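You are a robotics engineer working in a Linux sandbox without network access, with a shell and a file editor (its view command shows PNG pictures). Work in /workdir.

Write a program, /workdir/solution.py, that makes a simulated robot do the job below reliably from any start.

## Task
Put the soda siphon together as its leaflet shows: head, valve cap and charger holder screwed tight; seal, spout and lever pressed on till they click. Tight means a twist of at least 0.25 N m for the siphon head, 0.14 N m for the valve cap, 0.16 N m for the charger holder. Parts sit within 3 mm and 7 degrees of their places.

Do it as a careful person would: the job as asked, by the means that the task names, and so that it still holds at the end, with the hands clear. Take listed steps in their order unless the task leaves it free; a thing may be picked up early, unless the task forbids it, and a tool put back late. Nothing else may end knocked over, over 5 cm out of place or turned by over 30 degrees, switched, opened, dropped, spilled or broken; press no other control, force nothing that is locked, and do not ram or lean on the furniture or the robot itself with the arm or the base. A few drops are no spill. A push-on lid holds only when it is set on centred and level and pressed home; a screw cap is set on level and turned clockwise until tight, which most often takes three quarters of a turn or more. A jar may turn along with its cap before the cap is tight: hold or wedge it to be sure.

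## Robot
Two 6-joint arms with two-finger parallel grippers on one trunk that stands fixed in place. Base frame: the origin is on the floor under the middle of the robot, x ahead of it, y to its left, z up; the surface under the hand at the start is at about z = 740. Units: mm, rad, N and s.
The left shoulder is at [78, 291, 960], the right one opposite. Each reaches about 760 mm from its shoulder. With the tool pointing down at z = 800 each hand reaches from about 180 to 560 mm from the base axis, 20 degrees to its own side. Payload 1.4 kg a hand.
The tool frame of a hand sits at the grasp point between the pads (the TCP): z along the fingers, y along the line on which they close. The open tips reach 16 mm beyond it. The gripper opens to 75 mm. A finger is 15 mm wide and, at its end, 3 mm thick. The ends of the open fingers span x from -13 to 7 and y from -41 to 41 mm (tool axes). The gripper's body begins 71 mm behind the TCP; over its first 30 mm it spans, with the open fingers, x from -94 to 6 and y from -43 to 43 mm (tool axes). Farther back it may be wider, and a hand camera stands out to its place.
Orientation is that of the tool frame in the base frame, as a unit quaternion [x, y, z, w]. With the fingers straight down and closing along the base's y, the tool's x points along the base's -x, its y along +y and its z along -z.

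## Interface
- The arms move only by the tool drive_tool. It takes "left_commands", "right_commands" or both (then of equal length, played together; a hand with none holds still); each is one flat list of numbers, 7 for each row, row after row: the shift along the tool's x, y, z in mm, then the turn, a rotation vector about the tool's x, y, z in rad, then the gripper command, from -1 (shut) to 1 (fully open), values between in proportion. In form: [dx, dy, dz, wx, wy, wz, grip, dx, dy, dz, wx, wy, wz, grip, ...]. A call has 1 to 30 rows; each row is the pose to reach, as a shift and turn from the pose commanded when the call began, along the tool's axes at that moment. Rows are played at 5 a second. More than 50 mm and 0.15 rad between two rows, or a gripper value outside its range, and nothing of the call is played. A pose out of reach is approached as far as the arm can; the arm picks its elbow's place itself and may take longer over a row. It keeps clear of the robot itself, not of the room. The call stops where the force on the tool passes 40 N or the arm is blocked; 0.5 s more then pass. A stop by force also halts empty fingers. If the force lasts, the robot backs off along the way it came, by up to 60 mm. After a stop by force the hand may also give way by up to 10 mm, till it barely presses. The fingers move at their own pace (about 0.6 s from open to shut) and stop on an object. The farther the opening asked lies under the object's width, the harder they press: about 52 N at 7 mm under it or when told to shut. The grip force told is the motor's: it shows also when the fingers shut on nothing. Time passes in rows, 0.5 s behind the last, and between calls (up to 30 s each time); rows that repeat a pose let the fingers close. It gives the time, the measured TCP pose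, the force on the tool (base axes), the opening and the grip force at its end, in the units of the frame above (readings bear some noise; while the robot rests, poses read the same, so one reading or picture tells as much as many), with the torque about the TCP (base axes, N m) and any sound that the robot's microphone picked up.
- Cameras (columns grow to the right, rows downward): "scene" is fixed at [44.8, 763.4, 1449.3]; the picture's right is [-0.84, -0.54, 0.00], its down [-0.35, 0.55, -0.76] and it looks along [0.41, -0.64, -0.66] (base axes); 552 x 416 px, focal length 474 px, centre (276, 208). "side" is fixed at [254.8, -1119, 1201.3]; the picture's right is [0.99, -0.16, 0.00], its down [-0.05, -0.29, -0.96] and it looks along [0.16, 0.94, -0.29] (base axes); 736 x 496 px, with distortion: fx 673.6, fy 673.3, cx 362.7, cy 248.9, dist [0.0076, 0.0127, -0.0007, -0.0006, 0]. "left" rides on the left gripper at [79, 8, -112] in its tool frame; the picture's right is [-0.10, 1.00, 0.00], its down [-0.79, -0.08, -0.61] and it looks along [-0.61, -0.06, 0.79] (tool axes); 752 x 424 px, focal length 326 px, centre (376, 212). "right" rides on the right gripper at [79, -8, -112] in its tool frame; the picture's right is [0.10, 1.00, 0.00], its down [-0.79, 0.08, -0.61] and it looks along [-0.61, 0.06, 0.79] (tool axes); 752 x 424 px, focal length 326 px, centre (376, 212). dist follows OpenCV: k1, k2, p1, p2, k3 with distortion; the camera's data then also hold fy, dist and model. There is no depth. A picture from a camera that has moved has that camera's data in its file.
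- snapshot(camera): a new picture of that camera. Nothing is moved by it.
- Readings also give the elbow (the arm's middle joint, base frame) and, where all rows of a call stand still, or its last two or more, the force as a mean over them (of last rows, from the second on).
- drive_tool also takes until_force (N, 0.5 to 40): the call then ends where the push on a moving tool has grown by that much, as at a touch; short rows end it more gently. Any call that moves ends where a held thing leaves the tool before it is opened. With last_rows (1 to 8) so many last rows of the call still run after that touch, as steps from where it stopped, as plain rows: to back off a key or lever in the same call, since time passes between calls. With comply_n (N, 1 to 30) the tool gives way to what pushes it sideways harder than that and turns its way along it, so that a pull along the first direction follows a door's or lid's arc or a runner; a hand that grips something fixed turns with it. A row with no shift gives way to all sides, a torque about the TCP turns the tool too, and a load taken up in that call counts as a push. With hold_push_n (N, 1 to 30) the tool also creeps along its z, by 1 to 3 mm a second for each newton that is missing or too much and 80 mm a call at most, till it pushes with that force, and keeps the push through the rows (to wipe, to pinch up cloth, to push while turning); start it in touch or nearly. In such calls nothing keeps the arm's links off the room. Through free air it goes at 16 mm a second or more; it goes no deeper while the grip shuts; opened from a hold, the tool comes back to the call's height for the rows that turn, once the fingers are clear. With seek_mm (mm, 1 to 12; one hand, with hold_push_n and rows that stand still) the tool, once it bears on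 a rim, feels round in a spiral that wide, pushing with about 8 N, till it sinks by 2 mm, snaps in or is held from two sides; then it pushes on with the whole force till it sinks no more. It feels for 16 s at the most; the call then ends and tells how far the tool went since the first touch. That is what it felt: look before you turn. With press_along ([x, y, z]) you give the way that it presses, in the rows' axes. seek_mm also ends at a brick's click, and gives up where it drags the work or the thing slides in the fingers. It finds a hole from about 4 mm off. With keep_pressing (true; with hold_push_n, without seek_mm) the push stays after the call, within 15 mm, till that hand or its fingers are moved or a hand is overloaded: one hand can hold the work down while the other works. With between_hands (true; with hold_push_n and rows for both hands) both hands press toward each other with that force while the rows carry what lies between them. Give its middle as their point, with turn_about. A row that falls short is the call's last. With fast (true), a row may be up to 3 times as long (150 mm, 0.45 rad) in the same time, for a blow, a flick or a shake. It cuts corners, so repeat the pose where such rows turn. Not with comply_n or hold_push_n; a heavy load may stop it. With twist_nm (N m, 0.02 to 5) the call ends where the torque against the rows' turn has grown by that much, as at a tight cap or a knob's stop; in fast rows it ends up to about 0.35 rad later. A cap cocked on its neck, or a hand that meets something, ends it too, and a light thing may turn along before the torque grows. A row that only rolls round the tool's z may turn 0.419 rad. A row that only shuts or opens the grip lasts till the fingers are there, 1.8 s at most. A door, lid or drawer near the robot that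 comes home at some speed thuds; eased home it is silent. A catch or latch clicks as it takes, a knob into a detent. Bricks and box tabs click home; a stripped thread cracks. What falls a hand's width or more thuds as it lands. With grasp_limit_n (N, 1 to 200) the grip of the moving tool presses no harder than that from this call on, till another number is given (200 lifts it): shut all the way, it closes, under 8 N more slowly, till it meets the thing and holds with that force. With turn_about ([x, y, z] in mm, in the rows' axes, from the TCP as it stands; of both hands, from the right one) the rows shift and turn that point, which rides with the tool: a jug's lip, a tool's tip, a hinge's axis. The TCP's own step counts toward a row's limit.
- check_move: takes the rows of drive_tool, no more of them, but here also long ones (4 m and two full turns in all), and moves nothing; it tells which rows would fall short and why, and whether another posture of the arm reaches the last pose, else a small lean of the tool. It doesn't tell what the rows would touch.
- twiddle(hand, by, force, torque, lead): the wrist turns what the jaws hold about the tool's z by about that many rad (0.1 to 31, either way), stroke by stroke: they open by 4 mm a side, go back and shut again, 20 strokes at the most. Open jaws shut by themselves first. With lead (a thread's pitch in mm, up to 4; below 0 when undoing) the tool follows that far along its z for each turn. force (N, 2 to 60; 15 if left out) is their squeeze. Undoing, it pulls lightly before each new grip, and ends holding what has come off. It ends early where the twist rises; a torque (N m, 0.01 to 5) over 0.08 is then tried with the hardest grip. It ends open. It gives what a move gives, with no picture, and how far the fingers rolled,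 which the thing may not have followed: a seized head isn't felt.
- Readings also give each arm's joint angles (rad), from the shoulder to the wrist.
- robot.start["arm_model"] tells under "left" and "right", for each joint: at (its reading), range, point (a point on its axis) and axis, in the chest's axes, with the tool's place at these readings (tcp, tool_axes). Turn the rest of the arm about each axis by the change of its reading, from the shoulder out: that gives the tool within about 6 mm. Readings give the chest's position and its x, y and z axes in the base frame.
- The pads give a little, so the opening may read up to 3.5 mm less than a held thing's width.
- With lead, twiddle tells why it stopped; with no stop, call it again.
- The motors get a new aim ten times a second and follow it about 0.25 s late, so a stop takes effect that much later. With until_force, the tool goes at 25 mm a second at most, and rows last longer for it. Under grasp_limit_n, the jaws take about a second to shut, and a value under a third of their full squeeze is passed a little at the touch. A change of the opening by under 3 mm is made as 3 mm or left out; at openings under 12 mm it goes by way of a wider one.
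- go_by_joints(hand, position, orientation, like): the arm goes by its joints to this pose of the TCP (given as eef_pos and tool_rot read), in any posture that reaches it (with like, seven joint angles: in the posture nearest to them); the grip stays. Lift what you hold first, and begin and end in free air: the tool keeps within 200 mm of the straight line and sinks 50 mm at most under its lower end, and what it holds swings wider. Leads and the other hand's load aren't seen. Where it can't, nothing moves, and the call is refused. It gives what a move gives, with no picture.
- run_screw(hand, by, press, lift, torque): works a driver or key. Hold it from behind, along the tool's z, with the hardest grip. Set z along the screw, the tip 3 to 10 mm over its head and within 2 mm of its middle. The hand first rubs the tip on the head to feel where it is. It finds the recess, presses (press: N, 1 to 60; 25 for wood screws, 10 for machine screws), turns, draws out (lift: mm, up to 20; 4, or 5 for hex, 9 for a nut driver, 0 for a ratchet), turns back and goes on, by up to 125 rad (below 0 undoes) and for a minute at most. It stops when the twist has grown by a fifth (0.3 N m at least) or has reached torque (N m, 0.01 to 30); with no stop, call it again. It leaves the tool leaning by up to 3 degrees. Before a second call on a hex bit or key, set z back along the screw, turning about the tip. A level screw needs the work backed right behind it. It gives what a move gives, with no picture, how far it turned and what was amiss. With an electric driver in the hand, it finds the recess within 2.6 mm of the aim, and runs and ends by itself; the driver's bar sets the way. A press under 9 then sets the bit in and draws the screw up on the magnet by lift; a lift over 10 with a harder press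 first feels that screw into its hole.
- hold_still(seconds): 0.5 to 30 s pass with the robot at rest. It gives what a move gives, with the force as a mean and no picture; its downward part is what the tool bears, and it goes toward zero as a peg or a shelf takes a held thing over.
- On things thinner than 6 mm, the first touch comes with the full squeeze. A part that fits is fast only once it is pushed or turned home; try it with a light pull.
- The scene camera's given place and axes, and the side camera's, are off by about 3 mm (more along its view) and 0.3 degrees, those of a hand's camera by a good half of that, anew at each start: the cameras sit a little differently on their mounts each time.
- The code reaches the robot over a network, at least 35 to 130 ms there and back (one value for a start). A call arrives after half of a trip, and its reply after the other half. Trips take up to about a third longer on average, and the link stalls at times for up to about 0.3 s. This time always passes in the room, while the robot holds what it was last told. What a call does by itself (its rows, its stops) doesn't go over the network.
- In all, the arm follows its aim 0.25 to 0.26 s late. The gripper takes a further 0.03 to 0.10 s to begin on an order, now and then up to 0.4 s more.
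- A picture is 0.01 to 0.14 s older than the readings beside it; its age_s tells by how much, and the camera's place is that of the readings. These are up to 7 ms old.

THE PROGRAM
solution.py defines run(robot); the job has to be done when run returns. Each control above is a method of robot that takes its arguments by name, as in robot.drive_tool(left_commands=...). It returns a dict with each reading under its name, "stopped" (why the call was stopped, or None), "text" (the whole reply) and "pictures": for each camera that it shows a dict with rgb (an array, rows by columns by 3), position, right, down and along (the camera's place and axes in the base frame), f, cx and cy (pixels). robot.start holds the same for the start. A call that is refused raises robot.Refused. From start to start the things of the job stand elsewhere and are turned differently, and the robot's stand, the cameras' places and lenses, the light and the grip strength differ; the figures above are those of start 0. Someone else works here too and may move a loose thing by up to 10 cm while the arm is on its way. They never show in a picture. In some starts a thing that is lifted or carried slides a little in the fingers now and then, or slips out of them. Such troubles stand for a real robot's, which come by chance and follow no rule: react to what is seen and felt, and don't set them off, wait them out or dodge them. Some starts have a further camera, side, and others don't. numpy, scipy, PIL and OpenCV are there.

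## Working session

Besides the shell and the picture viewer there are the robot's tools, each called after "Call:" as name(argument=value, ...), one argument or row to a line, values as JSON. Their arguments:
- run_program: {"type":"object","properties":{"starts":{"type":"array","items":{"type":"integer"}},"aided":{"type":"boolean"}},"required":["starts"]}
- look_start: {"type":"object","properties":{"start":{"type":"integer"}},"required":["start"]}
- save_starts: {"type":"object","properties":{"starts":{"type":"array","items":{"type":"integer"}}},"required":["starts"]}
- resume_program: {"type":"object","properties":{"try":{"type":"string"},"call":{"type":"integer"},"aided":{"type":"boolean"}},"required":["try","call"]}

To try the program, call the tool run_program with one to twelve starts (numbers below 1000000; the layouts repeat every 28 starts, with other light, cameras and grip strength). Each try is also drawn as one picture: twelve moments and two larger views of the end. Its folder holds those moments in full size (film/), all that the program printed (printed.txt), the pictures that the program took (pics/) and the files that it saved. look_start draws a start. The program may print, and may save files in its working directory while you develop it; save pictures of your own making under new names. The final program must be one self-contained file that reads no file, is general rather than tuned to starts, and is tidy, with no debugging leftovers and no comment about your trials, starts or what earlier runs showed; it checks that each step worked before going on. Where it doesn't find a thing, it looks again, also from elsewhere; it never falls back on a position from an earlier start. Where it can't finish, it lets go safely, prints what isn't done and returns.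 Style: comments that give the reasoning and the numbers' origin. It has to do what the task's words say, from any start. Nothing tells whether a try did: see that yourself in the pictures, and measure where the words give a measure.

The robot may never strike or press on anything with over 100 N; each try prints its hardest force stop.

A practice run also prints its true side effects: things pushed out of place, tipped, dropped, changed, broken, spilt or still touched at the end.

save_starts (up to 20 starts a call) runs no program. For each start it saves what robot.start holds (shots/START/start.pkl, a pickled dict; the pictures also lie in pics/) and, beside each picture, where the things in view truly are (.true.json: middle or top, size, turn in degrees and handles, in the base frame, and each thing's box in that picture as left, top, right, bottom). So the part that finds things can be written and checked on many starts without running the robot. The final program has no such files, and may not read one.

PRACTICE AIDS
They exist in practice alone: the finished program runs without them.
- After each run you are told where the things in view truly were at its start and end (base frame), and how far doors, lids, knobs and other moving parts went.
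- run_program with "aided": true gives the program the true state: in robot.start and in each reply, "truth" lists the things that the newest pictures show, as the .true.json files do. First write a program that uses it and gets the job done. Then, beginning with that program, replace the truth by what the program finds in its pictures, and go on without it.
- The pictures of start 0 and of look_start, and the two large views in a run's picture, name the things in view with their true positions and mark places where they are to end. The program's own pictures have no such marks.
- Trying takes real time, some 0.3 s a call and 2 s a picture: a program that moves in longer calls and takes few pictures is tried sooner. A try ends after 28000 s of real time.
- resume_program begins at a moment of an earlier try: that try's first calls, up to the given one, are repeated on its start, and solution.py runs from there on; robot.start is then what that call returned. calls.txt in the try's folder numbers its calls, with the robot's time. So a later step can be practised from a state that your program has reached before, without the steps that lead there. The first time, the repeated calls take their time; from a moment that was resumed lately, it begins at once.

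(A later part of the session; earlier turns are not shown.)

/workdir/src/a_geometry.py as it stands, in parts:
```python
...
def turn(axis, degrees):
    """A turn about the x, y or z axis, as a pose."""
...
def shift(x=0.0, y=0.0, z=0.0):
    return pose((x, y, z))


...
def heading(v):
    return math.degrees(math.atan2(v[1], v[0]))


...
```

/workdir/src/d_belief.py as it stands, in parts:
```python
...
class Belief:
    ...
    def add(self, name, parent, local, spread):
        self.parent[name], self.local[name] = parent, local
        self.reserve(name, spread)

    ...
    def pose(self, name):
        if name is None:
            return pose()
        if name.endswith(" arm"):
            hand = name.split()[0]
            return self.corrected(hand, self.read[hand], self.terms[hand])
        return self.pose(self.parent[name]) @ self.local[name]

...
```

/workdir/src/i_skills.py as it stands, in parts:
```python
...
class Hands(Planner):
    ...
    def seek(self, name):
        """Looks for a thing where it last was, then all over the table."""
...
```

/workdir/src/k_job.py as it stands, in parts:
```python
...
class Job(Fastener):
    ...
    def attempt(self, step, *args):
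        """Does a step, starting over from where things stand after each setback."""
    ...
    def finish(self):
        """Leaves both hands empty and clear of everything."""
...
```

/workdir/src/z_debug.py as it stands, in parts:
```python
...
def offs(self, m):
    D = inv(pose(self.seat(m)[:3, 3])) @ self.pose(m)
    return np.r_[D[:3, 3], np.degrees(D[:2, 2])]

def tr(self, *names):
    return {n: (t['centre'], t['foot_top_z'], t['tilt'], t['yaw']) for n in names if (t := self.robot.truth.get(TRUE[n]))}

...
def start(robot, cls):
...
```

```bash
cd /workdir; cat src/i_skills.py
```

```text
# ---------------------------------------------------------------------------
# Looking, picking up and setting down
# ---------------------------------------------------------------------------

def aimed(hand, x, y, z, yaw, lean):
    """A tool pose of the left hand, or its mirror image for the right one."""
    return shift(x, SIDE[hand] * y, z) @ turn("z", SIDE[hand] * yaw) @ turn("y", -lean) @ DOWN


# These five views of each hand cover the table in reach, and their turns show the wrist's errors.
SURVEY = [(290, 190, 1010, 0, -2), (380, 220, 1030, 0, 14), (470, 220, 1050, 0, 30), (400, 90, 1000, 80, 0),
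          (430, 330, 1000, -80, 0)]
PARKED = (300, 430, 1030, 30, 14)
SQUEEZE = {"bottle": 200, "gasket": 10, "seal": 4, "spring": 10}  # N; rubber and the spring would give


class Hands(Planner):
    def __init__(self, robot):
        super().__init__(robot)
        self.album = []  # pictures of the whole table
        self.held = dict.fromkeys(SIDE)  # the Hold that each hand grips
        self.strayed = set()  # things that weren't where they should be

    def load(self, hand):
        return next((name for name in self.things() if self.parent[name] == hand), None)

    def look(self, hands, *wanted):
        """Takes pictures and learns from all in them. Tells which things were seen in place and which missed."""
        seen = {}
        for hand in hands:
            for name, there in self.see(self.snap(hand), wanted).items():
                seen[name] = there or seen.get(name, False)
        return seen

    def miss(self, name):
        self.strayed.add(name)
        return Trouble(f"the {name} isn't where it was")

    def park(self, hand):
        goal = aimed(hand, *PARKED)
        if np.linalg.norm(gap(self.pose(hand), goal)[:3]) > 30:
            self.travel(hand, goal)

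    def survey(self, names):
        """Seeks things all over the table. Every survey after the first takes its views from a little elsewhere."""
        album, aside = [], np.array([40, 60, 15, 25, 5]) * bool(self.album)
        for hand in SIDE:
            self.park(hand)
        for hand in [hand for hand in SIDE if not self.held[hand]]:
            self.grip[hand] = OPEN
            for view in SURVEY:
                goal = aimed(hand, *(view + aside * self.chance.uniform(-1, 1, 5)))
                q = self.posture(hand, goal)
                if leeway(q) > 0 and Room(self, hand).clearance(goal, q, OPEN, True) > 20:
                    self.travel(hand, goal)
                    album.append(self.snap(hand))
                    self.see_fingers(album[-1])
                    self.see(album[-1], [])
            self.park(hand)
        self.find(names, album)
        for picture in album:
            picture.bodies = [(SHAPES[name], self.pose(name)) for name in self.things()]
            picture.bodies += [body for hand, (T, _, opening) in picture.state.items() for body in gripper(hand, T, opening)]
        self.album = self.album or album

    def close_views(self, hand, spot, radius):
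        """Goes on to each of two views of a spot that lie at a wide angle."""
        across = None
        self.park(OTHER[hand])
        self.grip[hand] = OPEN
        for _ in range(2):
            if (view := self.viewpoint(hand, spot, radius, across)) is not None:
                self.travel(hand, view)
                yield
                across = spot - self.pose(hand + " eye")[:3, 3]

    def free_hand(self, spot):
        hand = "left" if spot[1] > 0 else "right"
        return OTHER[hand] if self.held[hand] else hand

    def inspect(self, name):
        """Finds a thing anew, in close pictures of where it was thought to be."""
        spot, pictures = apply(self.pose(name), SHAPES[name].middle), []
        hand = self.free_hand(spot)
        for _ in self.close_views(hand, spot, SHAPES[name].radius):
            pictures.append(self.snap(hand))
            self.see(pictures[-1], [])
        self.find([name], pictures)

    def seek(self, name):
        """Looks for a thing where it last was, then all over the table."""
        if name == "bottle":
            self.survey([name])
        else:
            if name in self.parent:
                self.inspect(name)
            if name not in self.parent:
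                self.survey([name])
                if name in self.parent:
                    self.inspect(name)
        if name not in self.parent:
            raise Trouble(f"the {name} is nowhere to be seen")
        self.strayed.discard(name)

    def begin(self):
        """Finds all things on the table."""
        for hand in SIDE:
            x, y, z = self.read[hand][:3, 3]
            if z < 985:
                self.slide(hand, pose((min(x, 400), y, 990), self.read[hand]))
        self.survey([name for name in CUES if name not in self.parent])
        if "leaflet" not in self.parent:
            self.find_leaflet(self.album)
        if missing := [name for name in SEATS | {"bottle": 0} if name not in self.parent]:
            raise Trouble(f"the {missing[0]} is nowhere to be seen")
        self.floor = TABLE

    def close_in(self, name, hand, T, opening, stops):
        """Brings a hand to the pose T on a thing, looking anew when it is so many mm from there."""
        anchors = {name} | ({"head"} if self.parent[name] == "head" else set())
        for back in stops:
            self.slide(hand, self.pose(name) @ T @ shift(z=-back))
            self.unsettle(name, 1 + back / 12)
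            seen = self.look([hand], *anchors)
            if not any(seen.get(anchor) for anchor in anchors):
                raise self.miss(self.root(name))
            self.grip[hand] = opening
        goal = self.pose(name) @ T
        self.slide(hand, goal, 8)
        self.settle(hand, goal, within=0.7)

    def squeeze(self, name, hand, width, force):
        self.fingers(hand, 0, grasp_limit_n=force)
        if not self.grips(hand, width):
            raise self.miss(self.root(name))

    def grips(self, hand, width):
        """Whether the fingers have stopped on something so wide. The pads give by up to 3.5 mm."""
        return max(width - 5, 0.6) < self.opening[hand] < width + 3

    def pick(self, name, grasp):
        hand, lift = grasp.hand, 25
        if self.parent[name]:
            lift = max(SEATS[name].entry + HOVER - self.height(name), 5)
        self.park(OTHER[hand])
        self.grip[hand] = OPEN
        self.travel(hand, self.pose(name) @ grasp.T @ shift(z=-BACK))
        self.close_in(name, hand, grasp.T, grasp.opening, (BACK, 18))
        self.squeeze(name, hand, grasp.hold.width, SQUEEZE.get(name, 30))
        # The pads centre the part between them and set its sides along them.
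        pads = pose(apply(self.pose(name), grasp.hold.frame[:3, 3]), self.pose(hand))
        off = apply(inv(self.pose(hand)), pads[:3, 3])[1]
        self.hang(name, hand, pose(-off * pads[:3, 1]) @ self.pose(name), pads, (1, 0, 1, 1, 1, 1),
                  sigmas((0.5, 0.2, 0.5), (0.5, 1.5, 0.5)))
        self.held[hand] = grasp.hold
        goal = shift(z=lift) @ self.pose(hand)
        self.slide(hand, goal, 8)
        self.settle(hand, goal, within=6)  # a load makes the wrist sag
        self.look([hand], name)

    def aim(self, kind, name, T):
        """The pose, spun as suits the arm, in which to leave a held part at a station; None if there is none."""
        hand, grasp = self.parent[name], inv(self.local[name])
        family = Family(self.held[hand], 0, spins(10 if name in SPINS else 360) @ grasp)
        _, best = kind(self, {hand: Room(self, hand, OTHER[hand])}, name, T, [family], 0.2).best(hand, 0)
        return None if best is None else T @ best @ inv(grasp)

    def let_go(self, name, parent, T, spread, play):
        hand = self.parent[name]
        self.fingers(hand, self.held[hand].width + 2 * play)
        self.add(name, parent, inv(self.pose(parent)) @ T, spread)
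        self.held[hand] = None

    def set_down(self, name, T=None):
        """Puts a held thing on the table: at a pose if that can be done, else wherever it can."""
        anywhere = (resting(name, tilt, *spot, degrees)
                    for spot in itertools.islice(self.free_spots(name, SHAPES[name].radius), 6)
                    for tilt in RESTS[name] for degrees in range(0, 360, 30))
        aims = (self.aim(OnTable, name, T) for T in itertools.chain([] if T is None else [T], anywhere))
        hand, T = self.parent[name], next((T for T in aims if T is not None), None)
        if T is None:
            raise Trouble(f"the {name} can't be set down")
        self.park(OTHER[hand])
        self.travel(hand, shift(z=25) @ T @ inv(self.local[name]))
        self.unsettle(name)
        self.look([hand], name)
        goal = shift(z=4) @ T @ inv(self.local[name])
        self.slide(hand, goal, 8)
        self.step(hand, (0, 0, TABLE - 1 - apply(self.pose(name), SHAPES[name].skin)[:, 2].min()), 1.5)
        T = pose(gap(T, self.pose(name))[:3] * (1, 1, 0)) @ T
        self.let_go(name, None, T, resting_spread(name, T, 4, 4), PLAY)
        self.withdraw(hand, BACK)
        self.loosen(hand, sigmas(2, 0.3))
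        if not self.look([hand], name).get(name):
            self.seek(name)

    def move_bottle(self):
        """Stands the bottle where both arms can work on it, and it is in the way of as little as may be."""
        if self.parent["bottle"]:
            return self.set_down("bottle")
        rooms, kinds = self.rooms(), families("bottle")
        here = OnTable(self, rooms, "bottle", self.pose("bottle"), kinds)
        for spot in itertools.islice(self.free_spots("bottle", 45), 4):
            if np.linalg.norm(spot - here.T[:2, 3]) < 25:
                return
            there = OnTable(self, rooms, "bottle", shift(*spot, TABLE), kinds)
            if grasp := transfer(here, there):
                self.pick("bottle", grasp)
                return self.set_down("bottle", there.T)

    def fetch(self, name):
        """Takes a part in hand so that it can be fitted, by way of the table if need be."""
        for _ in range(3):
            grasp, stop = self.plan(name)
            if grasp is None:
                raise Trouble(f"there is no way to take the {name}")
            self.pick(name, grasp)
            if stop is None:
                return
            self.set_down(name, stop.T)
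        raise Trouble(f"the {name} doesn't come to lie as it should")


# ---------------------------------------------------------------------------
# Fitting the parts
# ---------------------------------------------------------------------------

class Fitter(Hands):
    def __init__(self, robot):
        super().__init__(robot)
        self.seated, self.done = set(), []  # parts that are on their seats, and those that need nothing more

    def tool_for(self, name, height, aside=(0, 0, 0), spun=None):
        """The tool's pose that has the held part above its seat."""
        seat = self.seat(name)
        if name in SPINS:
            seat = seat @ turn("z", heading((inv(seat) @ (self.pose(name) if spun is None else spun))[:3, 0]))
        return pose(aside) @ seat @ shift(z=height) @ inv(self.local[name])

    def watch(self, hand, spot):
        """Brings the other hand's camera to see a spot from the side."""
        other = OTHER[hand]
        view = self.viewpoint(other, spot, 12, spot - self.pose(hand + " eye")[:3, 3])
        if view is not None:
            self.grip[other] = OPEN
            self.travel(other, view)

    def carry(self, name):
        """Takes a held part to just above its entry, with the other hand watching."""
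        hand, entry, T = self.parent[name], SEATS[name].entry, self.aim(OnSeat, name, self.seat(name))
        if T is None:
            self.set_down(name)
            raise Trouble(f"the {name} can't be fitted as it was held")
        self.park(OTHER[hand])
        self.travel(hand, self.tool_for(name, entry + HOVER + 3, spun=T))
        self.watch(hand, apply(T, (0, 0, entry + 3)))

    def sight(self, name, doubt):
        """Looks with both cameras at a held part and its seat, which may both have moved a little."""
        hand, base = self.parent[name], SEATS[name].parent
        for share in (doubt, 4):
            self.unsettle(name, share)
            self.unsettle(base, share / 2)
            seen = self.look([hand, OTHER[hand]], name, base)
            if seen.get(name, True) and seen.get(base, True):
                return
        if not seen.get(base, True):
            raise self.miss("bottle")
        raise Trouble(f"the {name} has turned in the fingers")

    def lower(self, name, goal, aside):
        """Lowers a held part towards a height above its seat; tells whether it got there.

        The arm is a spring of 1 to 3 N/mm, so a part that is caught shows as a lag behind the command. Short steps
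        keep that lag, and the push, small.
        """
        hand, lag = self.parent[name], -1.0  # friction alone takes up a millimetre when the arm turns back
        while (now := self.height(name)) > goal + 0.7:
            way = gap(self.pose(name), self.seat(name))[:3] + aside
            down = min(2.5 if now > SEATS[name].entry - 16 or lag > 1 else 8, max(now - goal, 1.5))
            self.step(hand, (*np.clip(0.4 * way[:2], -0.5, 0.5), -down), max(down / 3, 1.3))
            lag = max(lag + down - (now - self.height(name)), 0)
            if lag > 2.8:
                return False
        return True

    def insert(self, name):
        """Pecks at a seat till the part goes in as far as the fingers allow.

        The closest fits have 0.4 mm of play, and both the pictures and each move are off by about as much. So a
        part that is caught is lifted a little and tried again close by, in a widening pattern.
        """
        hand, level = self.parent[name], SEATS[name].entry
        self.sight(name, 1.5)
        self.slide(hand, self.tool_for(name, level + HOVER), 6)
        for peck in range(20):
            aside = 0.25 * math.sqrt(peck) * turn("z", 137.5 * peck)[:3, 0]
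            if peck % 5 == 0:
                self.slide(hand, self.tool_for(name, level + 4), 4)
                self.sight(name, 0.5 if peck else 0.2)
            self.slide(hand, self.tool_for(name, level + 3, aside), 4)
            self.settle(hand, self.tool_for(name, level + 2, aside), self.local[name][:3, 3])
            goal = release_height(name, inv(self.local[name]), self.held[hand].width) + 1
            if self.lower(name, goal, aside):
                # A light part may have been pushed up between the pads instead.
                self.sight(name, 1)
                if self.height(name) < goal + 2.5:
                    return
            level = min(self.height(name) + 0.5, SEATS[name].entry)
        raise Trouble(f"the {name} doesn't go in")

    def release(self, name):
        """Lets a part go in its seat, and checks that it stays there."""
        hand, seat = self.parent[name], SEATS[name]
        T = self.tool_for(name, seat.loose * (name in THREADS or name in CLICKS)) @ self.local[name]
        # A spout or lever droops by 6 degrees on its pin, and may swing on it.
        spread = sigmas((0.7, 0.7, 2), (1.5, 1.5, 3) if name in SPINS else (2, 5, 8))
        self.let_go(name, seat.parent, T, np.diag(spread ** 2), 3)
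        self.withdraw(hand, 35)
        self.check(name, [hand, OTHER[hand]], seat.loose, 5 if name in SPINS else 12)

    def check(self, name, hands, height, tilt):
        """Makes sure that a part sits at a height above its seat, unless it is hidden in there."""
        def looks():
            yield hands
            self.loosen(name, sigmas((1.5, 1.5, 5), 5))
            yield hands
            spot = apply(self.seat(name), (0, 0, SEATS[name].entry))
            hand = self.free_hand(spot)
            for _ in self.close_views(hand, spot, 15):
                yield [hand]

        for cameras in looks():
            seen = self.look(cameras, name, SEATS[name].parent).get(name)
            off = inv(self.seat(name) @ shift(z=height)) @ self.pose(name)
            if seen is not False and np.abs(off[:3, 3]).max() < 2.7 and angle(off[:3, 2], UP) < tilt:
                return self.seated.add(name)
        self.seated.discard(name)
        if not seen:
            self.strayed.add(name)
        raise Trouble(f"the {name} doesn't sit as it should")
```

```bash
cd /workdir; cat src/j_fasten.py src/k_job.py src/z_debug.py; cat tools/e2.py tools/build.py tools/ed.py tools/lg.sh tools/fake.py tools/t_plan.py
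```

```text
# ---------------------------------------------------------------------------
# Screwing and pressing
# ---------------------------------------------------------------------------

# Where each screwed part is gripped, and the twist (N m) that the task asks for.
THREADS = {"head": (Hold(shift(z=53), 22.4), 0.25), "cap": (Hold(shift(z=11), 32), 0.14),
           "holder": (Hold(shift(z=62), 29.6), 0.16)}
# Where each part that clicks is pressed. Spout and lever are gripped, since they lock at whatever bearing they have
# when they click. The seal ends flush with its ring, so the fingertips, 10 mm apart, just bear on it.
CLICKS = {"spout": Hold(shift(z=13), 15.4, False), "seal": Hold(shift(z=9.7), 10), "lever": Hold(shift(z=39), 15.8, False)}


def from_above(middle, degrees, lean, depth):
    """Tool poses that lean about the pads' line, with the fingertips so deep beyond a point."""
    return pose(middle) @ np.array([turn("z", a) for a in degrees]) @ turn("y", -lean) @ DOWN @ shift(-1, 0, depth - 16)


class Fastener(Fitter):
    def downward(self, hand, force):
        """A push from the fingertips that ends well within the bottle's foot, and so can't tip it."""
        way = self.pose("bottle")[:3, 3] - apply(self.pose(hand), (0, 0, 12))
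        return force * unit(way * (0.7, 0.7, 1))

    def stroke(self, name, degrees=None):
        """The cost, hand, first tool pose on the seat, and sweep of the best stroke that turns a screwed part.

        With degrees, it is the whole siphon that is to turn so far, with this part for a handle.
        """
        hold, options = THREADS[name][0], []
        middle = apply(self.seat(name) @ shift(z=self.height(name) if name in self.seated else 0), hold.frame[:3, 3])
        axis = self.pose("bottle")[:3, 3] if degrees else middle
        sweeps = np.arange(0, min(degrees or 150, 150) + 10, 10)
        turns = pose(axis) @ np.array([turn("z", -a) for a in sweeps]) @ pose(-axis)
        for hand, room in self.rooms(name).items():
            for lean in (10, 15, 20, 25, 35):
                firsts = from_above(middle, range(0, 360, 10), lean, 8)
                poses = turns[:, None] @ firsts
                postures = self.posture(hand, np.array([poses, shift(z=-10) @ poses, poses @ shift(z=-20)]))
                free = leeway(postures).min(axis=0) > 0.08
                clear = [within and room.clearance(T, q, hold.width + 2 * PLAY) > 3
                         for T, q, within in zip(firsts, postures[0, 0], free[0])]
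                free &= [np.roll(clear, 0 if degrees else k) for k in range(len(sweeps))]
                sweep = 10 * free.cumprod(axis=0).sum(axis=0) - 10
                if sweep.max() >= min(40, sweeps[-1]):
                    first = np.flatnonzero(sweep == sweep.max())
                    options.append(((sweeps[-1] - sweep.max()) / 30 + lean / 15, hand,
                                    inv(self.seat(name)) @ firsts[first[len(first) // 2]], sweep.max()))
        return min(options, key=lambda option: option[0], default=(np.inf, None, None, 0))

    def reach(self, name, hand, T, opening):
        """Takes a hand to 20 mm short of a pose on the siphon."""
        if hand is None:
            raise Trouble(f"no hand can get at the {name}")
        self.park(OTHER[hand])
        self.grip[hand] = opening
        self.travel(hand, self.seat(name) @ T @ shift(z=-20))

    def turn_siphon(self, degrees):
        """Turns the siphon clockwise on the table by its topmost screwed part, which can't come loose that way."""
        name = [name for name in THREADS if name in self.done][-1]
        width = THREADS[name][0].width
        while degrees > 7:
            _, hand, T, sweep = self.stroke(name, degrees)
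            self.reach(name, hand, T, width + 2 * PLAY)
            self.close_in(name, hand, inv(self.pose(name)) @ self.seat(name) @ T, width + 2 * PLAY, (20,))
            self.squeeze(name, hand, width, 200)
            before = self.pose("head")
            turned = self.spin(hand, self.pose("bottle")[:3, 3], min(sweep, degrees))
            self.local["bottle"] = self.local["bottle"] @ turn("z", -turned)
            self.fingers(hand, width + 2 * PLAY)
            self.withdraw(hand, 25)
            self.loosen("bottle", sigmas((3, 3, 0), (0, 0, 5)))
            seen = self.look([hand], name, "head")
            if not (seen.get(name) or seen.get("head")):
                raise self.miss("bottle")
            degrees -= max((-heading((inv(before) @ self.pose("head"))[:3, 0]) + 20) % 360 - 20, 5)

    def screw(self, name):
        """Screws a part down, stroke by stroke. All three threads take three turns."""
        (hold, torque), seat = THREADS[name], SEATS[name]
        _, hand, T, sweep = self.stroke(name)
        self.reach(name, hand, T, hold.width + 2 * PLAY)
        first, total = (self.seat(name) @ T)[:3, :3], 0
        while total < 1500:
            middle = apply(self.pose(name), hold.frame[:3, 3])
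            grasp = inv(self.pose(name)) @ pose(middle, first) @ shift(-1, 0, 8 - 16)
            self.close_in(name, hand, grasp, hold.width + 2 * PLAY, (0,) if total else (20, 0))
            self.squeeze(name, hand, hold.width, 200)
            # Pressed on the table, the bottle stands a twist of 0.025 N m for each newton.
            self.bear(hand, self.downward(hand, 12))
            middle = apply(self.pose(name), hold.frame[:3, 3])
            turned, tight = self.spin(hand, middle, sweep, twist_nm=0.15), False
            if self.last["stopped"]:
                more, tight = self.tighten(hand, middle, torque)
                turned += more
            self.bear(hand, np.zeros(3))
            self.fingers(hand, hold.width + 2 * PLAY)
            sunk = min(seat.loose * turned / 1080, self.height(name))
            self.local[name] = self.local[name] @ shift(z=-sunk) @ turn("z", -turned)
            self.loosen(name, sigmas((0, 0, 0.3), (0, 0, 5)))
            self.unsettle(name, 3 if tight else 2)
            if tight:
                self.withdraw(hand, 25)
                return self.check(name, [hand], 0, 4)
            self.look([hand], name, "head")
            self.spin(hand, middle, -turned)
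            total += max(turned, 30)
        self.seated.discard(name)
        raise Trouble(f"the thread of the {name} doesn't take")

    def tighten(self, hand, middle, torque):
        """Twists in small steps up to twice the torque. Tells how far that went and whether the torque was reached.

        The joints' friction puts up to 0.15 N m into the reading, and the bottle turns along before it can do harm.
        """
        self.bear(hand, self.downward(hand, 7 + 55 * torque))
        turned, most = 0, 0
        for _ in range(8):
            turned += self.spin(hand, middle, 2)
            most = max(most, self.last[hand + "_ft_torque"][2])
            if most > 2 * torque + 0.1:
                break
        turned += self.spin(hand, middle, -2)
        return turned, most > torque + 0.15

    def pressing(self, name):
        """The cost, hand and tool pose on the seat that suit pressing a part home."""
        hold, options = CLICKS[name], []
        middle = apply(self.seat(name), hold.frame[:3, 3])
        bearings = np.arange(0, 360, 15 if hold.round else 180) + heading(self.seat(name)[:3, 0])
        poses = np.concatenate([from_above(middle, bearings, lean, 0) for lean in range(-15, 36, 5)])
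        poses = poses @ (shift(x=-0.3) if hold.round else shift(z=7))
        line = unit((self.pose("bottle")[:3, 3] - middle) * (0.7, 0.7, 1))
        for hand, room in self.rooms(name).items():
            postures = self.posture(hand, np.array([poses, shift(z=-15) @ poses, poses @ shift(z=-25)]))
            # The wrist is soft, so it had best lie on the line of the push.
            wrists = poses[:, :3] @ np.r_[-WRIST_TO_TCP, 1] - middle
            costs = strain(postures, 0.1).max(axis=0) + np.linalg.norm(np.cross(wrists, line), axis=1) / 25
            opening = hold.width + (0 if hold.round else 2 * PLAY)
            cost, index = cheapest(costs + self.whim(len(costs)), lambda k: crowding(
                room.clearance(shift(z=4) @ poses[k], postures[0, k], opening)), 20)
            if index is not None:
                options.append((cost, hand, inv(self.seat(name)) @ poses[index]))
        return min(options, key=lambda option: option[0], default=(np.inf, None, None))

    def press(self, name):
        hold, (_, hand, T) = CLICKS[name], self.pressing(name)
        opening = hold.width + (0 if hold.round else 2 * PLAY)
        self.reach(name, hand, T, opening)
        self.watch(hand, apply(self.pose(name), hold.frame[:3, 3]))
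        self.unsettle(name, 2)
        self.look([hand, OTHER[hand]], name, "head")
        if hold.round:
            above = shift(z=self.height(name) + 3)
            self.close_in(name, hand, inv(self.pose(name)) @ self.seat(name) @ above @ T, opening, (4,))
            self.step(hand, -3 * UP, 1)
        else:
            self.close_in(name, hand, T, opening, (8,))
            self.squeeze(name, hand, hold.width, 200)
            self.straighten(name, hand)
        clicked = self.push(hand)
        self.fingers(hand, opening)
        self.withdraw(hand, 25)
        if clicked:
            self.local[name] = self.local[name] @ shift(z=-self.height(name))
        self.loosen(name, sigmas((0.2, 0.2, 1.5), 2))
        self.unsettle(name, 2)
        if not clicked:
            self.check(name, [hand, OTHER[hand]], SEATS[name].loose, 12)
            raise Trouble(f"the {name} doesn't click")
        self.look([hand, OTHER[hand]], name, "head")

    def straighten(self, name, hand):
        """Sets a gripped part upright on its pin and turns it to its bearing."""
        for _ in range(5):
            self.loosen(name, sigmas(0.2, 2))
            self.unsettle(name, 0.5)
            seen = self.look([hand, OTHER[hand]], name, "head").get(name)
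            off = gap(self.pose(name), self.seat(name)) * (0, 0, 0, 1, 1, 1)
            if seen and np.abs(off / sigmas(1, (3, 3, 1.5))).max() < 1:
                return
            straight = nudge(self.pose(name), off)
            self.slide(hand, straight @ inv(self.pose(name)) @ self.pose(hand), 4)
            self.local[name] = inv(self.pose("head")) @ straight
        raise Trouble(f"the {name} doesn't come to point the right way")

    def push(self, hand):
        """Pushes ever harder till something clicks, staying under the robot's force stop at 40 N."""
        start, way, clicked = apply(self.pose(hand), (0, 0, 16)), self.downward(hand, 1), False
        for force in range(6, 60, 3):
            reply = self.bear(hand, force * way)
            clicked = any(sound in reply.get("heard", "") for sound in ("snap", "click"))
            slid = np.linalg.norm((apply(self.pose(hand), (0, 0, 16)) - start)[:2]) > 12
            if clicked or slid or reply["stopped"] or np.linalg.norm(reply[hand + "_ft_force"]) > 37:
                break
        self.bear(hand, np.zeros(3))
        return clicked


# ---------------------------------------------------------------------------
# The job
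# ---------------------------------------------------------------------------

TRIES = 7  # for each step


class Job(Fastener):
    def effort(self, name):
        """The cost of what is still to do with a part, as the siphon now stands."""
        cost = self.stroke(name)[0] if name in THREADS else self.pressing(name)[0] if name in CLICKS else 0
        if name in self.seated:
            return cost
        rooms, kinds = self.rooms(name), families(name)
        here, seat = OnTable(self, rooms, name, self.pose(name), kinds), OnSeat(self, rooms, name, self.seat(name), kinds)
        # A grasp that can't be had where the part lies can be had after setting it down elsewhere.
        costs = np.minimum(here.rough, np.minimum.reduceat(here.bias(), here.starts[:-1]) + 4)
        costs += seat.rough + [family.cost for family in kinds]

        def further(index):
            row, kind = divmod(index, len(kinds))
            return seat.best(list(rooms)[row], kind)[0] - seat.rough[row, kind]

        # What can't be fastened as it stands may yet be after another turn.
        return cheapest(costs.ravel(), further, 8)[0] + min(cost, 12)

    def orient(self, name):
        """Turns the siphon so that a seat off its axis lies well for the hands."""
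        if not SEATS[name].T[:2, 3].any():
            return
        start, turns = self.local["bottle"], np.arange(0, 360, 30)

        def further(index):
            self.local["bottle"] = start @ turn("z", -turns[index])
            return self.effort(name)

        _, index = cheapest((turns > 0) * 2 + turns / 180, further, len(turns))
        self.local["bottle"] = start
        if index:
            self.turn_siphon(turns[index])

    def mount(self, name):
        if name not in self.seated:
            if self.parent[name] not in SIDE:
                self.orient(name)
                self.fetch(name)
            self.carry(name)
            self.insert(name)
            self.release(name)
        if name in THREADS or name in CLICKS:
            if self.effort(name) > 8:
                self.orient(name)
            (self.screw if name in THREADS else self.press)(name)
        self.done.append(name)

    def recover(self):
        """Ends any push, takes the hands out of the work, and finds again what has strayed."""
        for hand in SIDE:
            name = self.load(hand)
            if self.force[hand].any():
                self.bear(hand, np.zeros(3))
            if name:
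                self.fingers(hand, 0)
                if not self.grips(hand, self.held[hand].width):
                    T = resting(name, RESTS[name][0], *self.pose(name)[:2, 3], 0)
                    self.add(name, None, T, resting_spread(name, T, 5, 5))
                    self.strayed.add(name)
                    self.held[hand] = name = None
            if name in SEATS and np.linalg.norm(gap(self.pose(name), self.seat(name))[:2]) < 15:
                self.slide(hand, shift(z=max(SEATS[name].entry + HOVER - self.height(name), 0)) @ self.pose(hand), 6)
            elif not name and Room(self, hand).clearance_at(self.q[hand]) < 15:
                self.fingers(hand, self.opening[hand] + PLAY)
                self.withdraw(hand, BACK)
        for name in sorted(self.strayed):
            self.seek(name)

    def attempt(self, step, *args):
        """Does a step, starting over from where things stand after each setback."""
        for self.setbacks in range(TRIES):
            try:
                if self.setbacks:
                    self.recover()
                return step(*args)
            except (Trouble, self.robot.Refused) as trouble:
                print(f"Setback: {trouble}.")
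        raise Trouble("too many setbacks")

    def finish(self):
        """Leaves both hands empty and clear of everything."""
        for hand in SIDE:
            if name := self.load(hand):
                self.set_down(name)
        for hand in SIDE:
            self.grip[hand] = OPEN
            self.park(hand)

    def work(self):
        self.attempt(self.begin)
        self.attempt(self.move_bottle)
        for name in SEATS:
            self.attempt(self.mount, name)


def run(robot):
    job = Job(robot)
    try:
        job.work()
    except Trouble:
        print("Not done:", ", ".join(name for name in SEATS if name not in job.done))
        job.strayed.clear()
        job.attempt(job.recover)
    else:
        print("The siphon is put together.")
    job.attempt(job.finish)


# ======================= development harness (not part of the final program) =======================
import pickle, time, base64, zlib, traceback
from PIL import Image
np.set_printoptions(precision=2, suppress=True, linewidth=220)
TRUE = {'bottle':'siphon bottle','collar':'neck collar','sleeve':'level sleeve','riser':'riser tube','gasket':'neck gasket','head':'siphon head','piston':'valve piston','spring':'valve spring','cap':'valve cap','spout':'siphon spout','seal':'inlet seal','charger':'gas charger','holder':'charger holder','lever':'siphon lever'}
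LOG = open('log.txt', 'w', buffering=1) if 'OFFLINE' not in globals() else None
CALLS = LOG and open('calls.pkl', 'wb')
def log(*a):
    if LOG: print(*a, file=LOG)

class Spy:
    def __init__(s, robot, n=0): s.r, s.n, s.start, s.Refused, s.truth = robot, n, robot.start, robot.Refused, {}
    def __getattr__(s, k):
        f = getattr(s.r, k)
        def call(**kw):
            s.n += 1; r = f(**kw)
            for t in r.get('truth') or []: s.truth[t['name']] = t
            if k != 'snapshot' and 'time_s' in r:
                h = kw.get('hand') or ('left' if 'left_commands' in kw else 'right'); c = kw.get(h + '_commands', [])
                pickle.dump((s.n, k, kw, {a: b for a, b in r.items() if a not in ('pictures', 'truth')}), CALLS); CALLS.flush()
                extra = [l for l in r['text'].split('\n') if l and not l.startswith(('left_', 'right_', 'time_s', 'chest', 'left joints allow', 'right joints allow'))]
                log(f"  #{s.n} {r['time_s']:.1f} {k[:5]} {h[0]} n{len(c)//7}", np.array(c[-7:]), {a: b for a, b in kw.items() if 'commands' not in a} or '', '->', r[h + '_eef_pos'], 'F', r[h + '_ft_force'], 'M', r[h + '_ft_torque'], 'w', r[h + '_gripper_width'], r[h + '_gripper_force'], extra or '')
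            return r
        return call

_see = Sight.see
def see(self, picture, names, others=True):
    before = {n: (self.pose(n), self.spread(n, self.recall(picture))) for n in self.things()}; T0 = picture.T
    seen = _see(self, picture, names, others)
    if LOG and others:
        n = self.robot.n; self.recall(picture); im = cv2.resize(picture.rgb, None, fx=2, fy=2, interpolation=cv2.INTER_CUBIC)
        for name in self.things():
            o = Outline(picture, SHAPES[name], self.pose(name), self.bodies(name))
            for u in o.uv * 2 + 0.5: cv2.circle(im, (int(u[0] * 16), int(u[1] * 16)), 8, {True: (0, 255, 0), False: (255, 0, 255), None: (0, 200, 255)}[seen.get(name)], -1, cv2.LINE_AA, 4)
        Image.fromarray(picture.rgb).save(f'r{n:04d}.png'); Image.fromarray(im[::-1, ::-1]).save(f'o{n:04d}.jpg', quality=85)
        held = [m for m in self.things() if self.parent[m] in SIDE]
        log(f'  #{n} look {picture.hand[0]}', 'seen', ' '.join(m.upper() if m in names else m[:3] for m in seen if seen[m]), '| MISSED' * (not all(seen.values())), *[m.upper() if m in names else m[:3] for m in seen if not seen[m]],
            *[f'| {m} rel {offs(self, m)} sd {np.sqrt(np.diag(self.spread(m, SEATS[m].parent))) * (1, 1, 1, 57, 57, 57)}' for m in held if m in SEATS])
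        pickle.dump((picture.hand, picture.T, {m: self.pose(m) for m in self.things()}, {h: (self.pose(h), self.opening[h]) for h in SIDE}, seen, T0, before, np.median(self.whites[picture.hand], axis=0)), open(f'o{n:04d}.pkl', 'wb'))
    return seen
Sight.see = see

def offs(self, m):
    D = inv(pose(self.seat(m)[:3, 3])) @ self.pose(m)
    return np.r_[D[:3, 3], np.degrees(D[:2, 2])]

def tr(self, *names):
    return {n: (t['centre'], t['foot_top_z'], t['tilt'], t['yaw']) for n in names if (t := self.robot.truth.get(TRUE[n]))}

def checkpoint(self, tag):
    d = {k: v for k, v in self.__dict__.items() if k not in ('robot', 'last', 'album', 'latest', 'chance')}
    d['held'] = {h: g and g.__dict__ for h, g in self.held.items()}
    d['album'] = [(p.hand, p.state, np.packbits(p.pale[::2, ::2]), [(n, T) for s, T in p.bodies for n in SHAPES if SHAPES[n] is s]) for p in self.album]
    pickle.dump((self.robot.n, d), open(f'cp_{tag}.pkl', 'wb')); log('CHECKPOINT', tag, self.robot.n)

def start(robot, cls):
    if 'RESUME' in globals():
        n, d = pickle.loads(zlib.decompress(base64.b64decode(RESUME))); self = cls(Spy(robot, n)); self.__dict__.update(d); self.take(robot.start)
        self.held = {h: g and Hold(**g) for h, g in self.held.items()}
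        album, self.album = self.album, []
        for hand, state, pale, bodies in album:
            p = Picture(dict(rgb=np.zeros((424, 752, 3), np.uint8), f=326.2, cx=376, cy=212), pose()); p.hand, p.state = hand, state
            p.pale = np.unpackbits(pale).reshape(212, 376).repeat(2, 0).repeat(2, 1) > 0; self.album.append(p)
            p.bodies = [(SHAPES[n], T) for n, T in bodies] + [b for h, (T, _, o) in state.items() for b in gripper(h, T, o)]
        return self
    return cls(Spy(robot))

def brief(f):
    def run(robot):
        try: f(robot)
        except Exception as e:
            log(traceback.format_exc()); print('EXC', repr(e), [f'{x.name}:{x.lineno}' for x in traceback.extract_tb(e.__traceback__)][-4:])
    return run

_lower = Fitter.lower
def lower(self, name, goal, aside):
    o = offs(self, name); ok = _lower(self, name, goal, aside); log('PECK', name, ok, 'aim', np.array(aside)[:2], 'from', o, 'to', offs(self, name)); return ok
Fitter.lower = lower

def traced(cls, name, tag=False):
    f = getattr(cls, name)
    def g(self, *a, **k):
        if tag and LOG: checkpoint(self, f'{self.robot.n}_{name}_{a[0] if a else ""}')
        log('>>', name, *[x for x in a if isinstance(x, (str, int, float, np.integer))]); t = time.time()
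        try: r = f(self, *a, **k)
        except Trouble as e: log('!!', name, e); raise
        if name in ('tighten', 'push'): log('<<', name, r)
        if name in ('release', 'screw', 'press'): log('<<', name, a[0], offs(self, a[0]).round(1), 'yaw', round(heading((inv(self.seat(a[0])) @ self.pose(a[0]))[:3, 0]), 1), tr(self, a[0], 'head'))
        return r
    setattr(cls, name, g)
for _n in 'survey inspect seek pick set_down carry check turn_siphon tighten straighten push orient recover release'.split(): traced(Job, _n)
for _n in 'mount insert screw press move_bottle'.split(): traced(Job, _n, True)
@brief
def run(robot):
    self=start(robot,Job)
    for name in ('holder','cap'):
        hold=THREADS[name][0]; _,hand,T,sweep=self.stroke(name); self.reach(name,hand,T,hold.width+14)
        self.close_in(name,hand,inv(self.pose(name))@self.seat(name)@T,hold.width+14,(20,0)); self.squeeze(name,hand,hold.width,200)
        self.bear(hand,self.downward(hand,24)); mid=apply(self.pose(name),hold.frame[:3,3]); tot=0; out=[]
        for i in range(12):
            tot+=self.spin(hand,mid,2.5); M=self.last[hand+'_ft_torque'][2]; h=self.last.get('heard'); robot_=self.robot.snapshot(camera=hand); t=tr(self,name,'head')
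            out.append((round(tot),M,t[name][3],t['head'][3],h or ''))
        print(name,*out); self.spin(hand,mid,-3); self.bear(hand,np.zeros(3)); self.fingers(hand,hold.width+14); self.withdraw(hand,25); self.loosen('bottle',sigmas((4,4,0),(0,0,10))); self.look([hand],name,'head')
    self.strayed.add('bottle'); self.local['bottle']=shift(30,-20)@self.local['bottle']@turn('z',100); self.seek('bottle'); print(self.pose('head')[:3,3],heading(self.pose('head')[:3,0]))
    self.attempt(self.mount,'lever'); print(offs(self,'lever').round(1),tr(self,'lever','head')); self.finish()
# build.py [experiment.py] [run/cp_tag]  -> solution.py (dev);  build.py final -> solution.py without the harness
import sys,glob,pickle,zlib,base64
a=sys.argv[1:]; s=''.join(open(f).read() for f in sorted(glob.glob('/workdir/src/[a-y]_*.py')))
if a!=['final']:
    s+=open('/workdir/src/z_debug.py').read()
    for x in a:
        if x.endswith('.py'): s+='\n'+open(x).read()
        else:
            b=open(f'/workdir/runs/{x}.pkl','rb').read(); s+='\nRESUME=%r\n'%base64.b64encode(zlib.compress(b))
            import pickletools; print('resume at call',next(arg for op,arg,_ in pickletools.genops(b) if op.name.startswith('BININT')))
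open('/workdir/solution.py','w').write(s); compile(s,'solution.py','exec')
def sub(f,a,b,n=1):
    f='/workdir/src/'+f if '/' not in f else f
    s=open(f).read(); assert a in s,(f,a); open(f,'w').write(s.replace(a,b) if n==0 else s.replace(a,b,n))
def between(f,a,b,new):
    "replaces from the start of a up to (not including) b"
    f='/workdir/src/'+f if '/' not in f else f
    s=open(f).read(); i=s.index(a); j=s.index(b,i+1) if b else len(s); open(f,'w').write(s[:i]+new+s[j:])
#!/bin/bash
# lg.sh RUN from to : compact log
awk -v a=$2 -v b=$3 '{if (match($0,/^  #[0-9]+/)) n=substr($0,4,RLENGTH-3)+0; if (n>=a && n<=b) print}' /workdir/runs/$1*/log.txt | sed -E 's/ +/ /g; s/\[ /[/g; s/ drive//; s/ sd \[.*//; s/(seen)( (block|leaflet))*/\1/' | cut -c1-${4:-170}
# a kinematic stand-in for planning tests: perfect arms, things where the truth says
exec(open('/workdir/tools/lib.py').read())
from truth import truth
def world(s,cls=None):
    class F(cls or Job):
        def is_table(self,spot,r): return True
    self=F.__new__(F); Sight.__init__(self); self.grip=dict.fromkeys(SIDE,OPEN); self.floor=TABLE; self.held=dict.fromkeys(SIDE); self.album=[]; self.setbacks=0; self.chance=np.random.default_rng(0); self.seated=set(); self.done=[]; self.strayed=set()
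    for h in SIDE: T=aimed(h,*PARKED); self.note(h,T,joints(h,T))
    t=truth(s)
    for m in list(SH)+['block','leaflet']:
        tt=t.get(SH.get(m,{'block':'draining block'}.get(m,m)))
        if not tt: continue
        x,y=tt['centre'][:2]; a=tt['yaw']; tilt=RESTS[m][0]
        if m=='leaflet': self.add(m,None,shift(x,y,TABLE)@turn('z',a+90)@shift(x=-67),np.zeros((6,6))); continue
        if m=='spout': tilt,a=-92,a+177
        if m=='lever': tilt=-90
        if m in('sleeve','charger') and tt['tilt']>45: tilt=RESTS[m][1]
        self.add(m,None,resting(m,tilt,x,y,a),np.zeros((6,6)))
    return self
def load(cp,cls=None):
    import glob
    run,tag=cp.split('/'); n,d=pickle.load(open(glob.glob(f'/workdir/runs/{run}*/cp_{tag}.pkl')[0],'rb'))
    self=world(0,cls); self.__dict__.update(d); self.album=[]; self.held={h:g and Hold(**g) for h,g in self.held.items()}; return self
def why(w,name):
    rooms,kinds=w.rooms(),families(name)
    here,seat=OnTable(w,rooms,name,w.pose(name),kinds),OnSeat(w,rooms,name,w.seat(name),kinds)
    print(name,len(kinds),'families')
    for r,h in enumerate(SIDE):
        for k,f in enumerate(kinds):
            if np.isfinite(here.rough[r,k]+seat.rough[r,k]): print(h,k,f.hold.frame[:3,3],'lean',round(angle(f.poses[0][:3,2],-UP)),'c',round(f.cost,1),'low',seat.low[seat.starts[k]].round(1),'rough',here.rough[r,k].round(1),seat.rough[r,k].round(1),'best',round(here.best(h,k)[0],1),round(seat.best(h,k)[0],1))
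exec(open('/workdir/tools/fake.py').read())
ORDER=list(SEATS)
for s in map(int,sys.argv[1:]):
    w=world(s); t0=time.time(); out=[]
    spot=next(w.free_spots('bottle',45,WORKPLACE))[0]; r=w.rooms(); k=families('bottle')
    g=transfer(OnTable(w,r,'bottle',w.pose('bottle'),k),OnTable(w,r,'bottle',shift(*spot,TABLE),k)); out.append(f'{spot} {g and round(g.cost,1)}')
    w.local['bottle']=shift(*spot,TABLE)
    for m in ORDER:
        if m not in w.parent: out.append(m+' ?'); w.add(m,SEATS[m].parent,SEATS[m].T,np.zeros((6,6))); continue
        txt=m[:3]; t1=time.time()
        for i in range(3):
            g,stop=w.plan(m); txt+=f' {g.hand[0]}{g.cost:.1f}/{angle(g.T[:3,2],-UP):.0f}' if g else ' NONE'
            if stop is None: break
            w.local[m]=stop.T; txt+='>'
        out.append(txt+(f' ({time.time()-t1:.0f}s)' if time.time()-t1>8 else '')); w.add(m,SEATS[m].parent,SEATS[m].T@(turn('z',-90) if m=='head' else pose()),np.zeros((6,6)))
    print(s,' | '.join(out),round(time.time()-t0),flush=True)
```

```bash
cd /workdir; export OPENBLAS_NUM_THREADS=1; cat > tools/e2.py <<'E'
@brief
def run(robot):
    self=start(robot,Job)
    print(self.pose('head')[:3,3],heading(self.pose('head')[:3,0]), self.done, self.seated)
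    self.strayed.add('bottle'); self.local['bottle']=shift(30,-20)@self.local['bottle']@turn('z',100); self.seek('bottle'); print(self.pose('head')[:3,3],heading(self.pose('head')[:3,0]))
    self.attempt(self.mount,'lever'); print(offs(self,'lever').round(1),tr(self,'lever','head')); self.finish()
E
cat > tools/full.py <<'E'
_run = run
@brief
def run(robot):
    global Job
    J = Job; job = start(robot, J); Job = lambda robot: job
    try: _run(robot)
    finally: Job = J; print('time', job.last['time_s'], 'calls', job.robot.n)
E
ls runs/034*/ | grep cp_; python tools/build.py tools/e2.py 034_start2805/cp_holder_done
```

```text
cp_1010_insert_charger.pkl
cp_1047_mount_charger.pkl
cp_1062_insert_charger.pkl
cp_1081_mount_holder.pkl
cp_1097_insert_holder.pkl
cp_1124_screw_holder.pkl
cp_1252_mount_lever.pkl
cp_890_mount_spout.pkl
cp_890_press_spout.pkl
cp_919_mount_seal.pkl
cp_936_insert_seal.pkl
cp_971_press_seal.pkl
cp_996_mount_charger.pkl
cp_charger_done.pkl
cp_holder_done.pkl
cp_seal_done.pkl
cp_spout_done.pkl
resume at call 1252
```

Call:
resume_program(
  try="034_start2805",
  call=1252,
  aided=true,
)

```text
start 2805: the program ran to its end; ended at 2252 s after 53 calls; force stops 1, the hardest at 42 N; side effects: sf lever is still touched; sf holder is still touched; picture: runs/036_start2805/film.png
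truly, at the start (base frame, mm): siphon bottle middle [497.0, 18.0, 832.0], turned -52.0 degrees; neck collar middle [287.0, -110.0, 744.0], turned -72.0 degrees; level sleeve middle [522.0, 326.0, 769.0], turned 156.0 degrees; riser tube middle [277.0, 89.0, 750.0], turned 174.0 degrees; neck gasket middle [445.0, 253.0, 743.0], turned 34.0 degrees; valve piston middle [598.0, -449.0, 758.0], turned -7.0 degrees; valve spring middle [519.0, -445.0, 746.0], turned -22.0 degrees; gas charger middle [331.0, 226.0, 772.0], turned 172.0 degrees; siphon head middle [621.0, -276.0, 771.0], turned 83.0 degrees; valve cap middle [361.0, -357.0, 747.0], turned -2.0 degrees; inlet seal middle [352.0, -35.0, 745.0], turned -65.0 degrees; charger holder middle [438.0, -355.0, 756.0], turned 125.0 degrees; siphon spout middle [371.0, -265.0, 747.0], turned -71.0 degrees; siphon lever middle [288.0, -244.0, 749.0], turned 108.0 degrees; draining block middle [522.0, 221.0, 759.0], turned -96.0 degrees; walnut fudge bar middle [426.0, 560.0, 748.0], turned 4.0 degrees
truly, at the end (base frame, mm): siphon bottle middle [387.0, 62.0, 833.0], turned -100.0 degrees; neck collar middle [387.0, 62.0, 903.0], turned 32.0 degrees; siphon head middle [377.0, 54.0, 942.0], turned 176.0 degrees; valve cap middle [387.0, 62.0, 971.0], turned 73.0 degrees; charger holder middle [335.0, 65.0, 988.0], turned 178.0 degrees; siphon spout middle [446.0, 58.0, 970.0], turned 174.0 degrees; siphon lever middle [409.0, 30.0, 1059.0], turned -44.0 degrees; draining block middle [522.0, 221.0, 759.0], turned -96.0 degrees; leaflet middle [715.0, 62.0, 873.0], turned -80.0 degrees
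truly, parts that move: brown mailer right inner wall turns from 90 (shut) to 0 (open) degrees: 0 at the start, 0 to 0 on the way, 0 at the end; brown mailer right wall top turns from 90 (shut) to 0 (open) degrees: 0 at the start, 0 to 0 on the way, 0 at the end; brown mailer right front ear turns from 90 (shut) to 0 (open) degrees: -0 at the start, -0 to -0 on the way, -0 at the end; brown mailer right outer wall turns from 90 (shut) to 0 (open) degrees: -0 at the start, -0 to -0 on the way, -0 at the end
[381.47  57.72 913.18] 173.26348770737377 ['collar', 'sleeve', 'riser', 'gasket', 'head', 'piston', 'spring', 'cap', 'spout', 'seal', 'charger', 'holder'] {'cap', 'riser', 'spring', 'collar', 'head', 'holder', 'charger', 'seal', 'piston', 'spout', 'sleeve', 'gasket'}
[411.34  37.89 913.19] -41.720020933682584
Setback: the left arm fell short by 52 mm.
Setback: the left arm fell short by 43 mm.
Setback: the left arm was stopped: stopped in row 2 (left hand): the force on the tool passed its limit at 42 N (the readings are from after the stop); the commanded pose is now the measured one.
Setback: the left arm fell short by 46 mm.
Setback: the left arm was stopped: stopped in row 4 (left hand): the arm was blocked (hand on something outside); the commanded pose is now the measured one.
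Setback: the left arm fell short by 45 mm.
Setback: the left arm was stopped: stopped in row 4 (left hand): the arm was blocked (hand on something outside); the commanded pose is now the measured one.
EXC Trouble('too many setbacks') ['run:2334', 'run:2363', 'attempt:2234']
```

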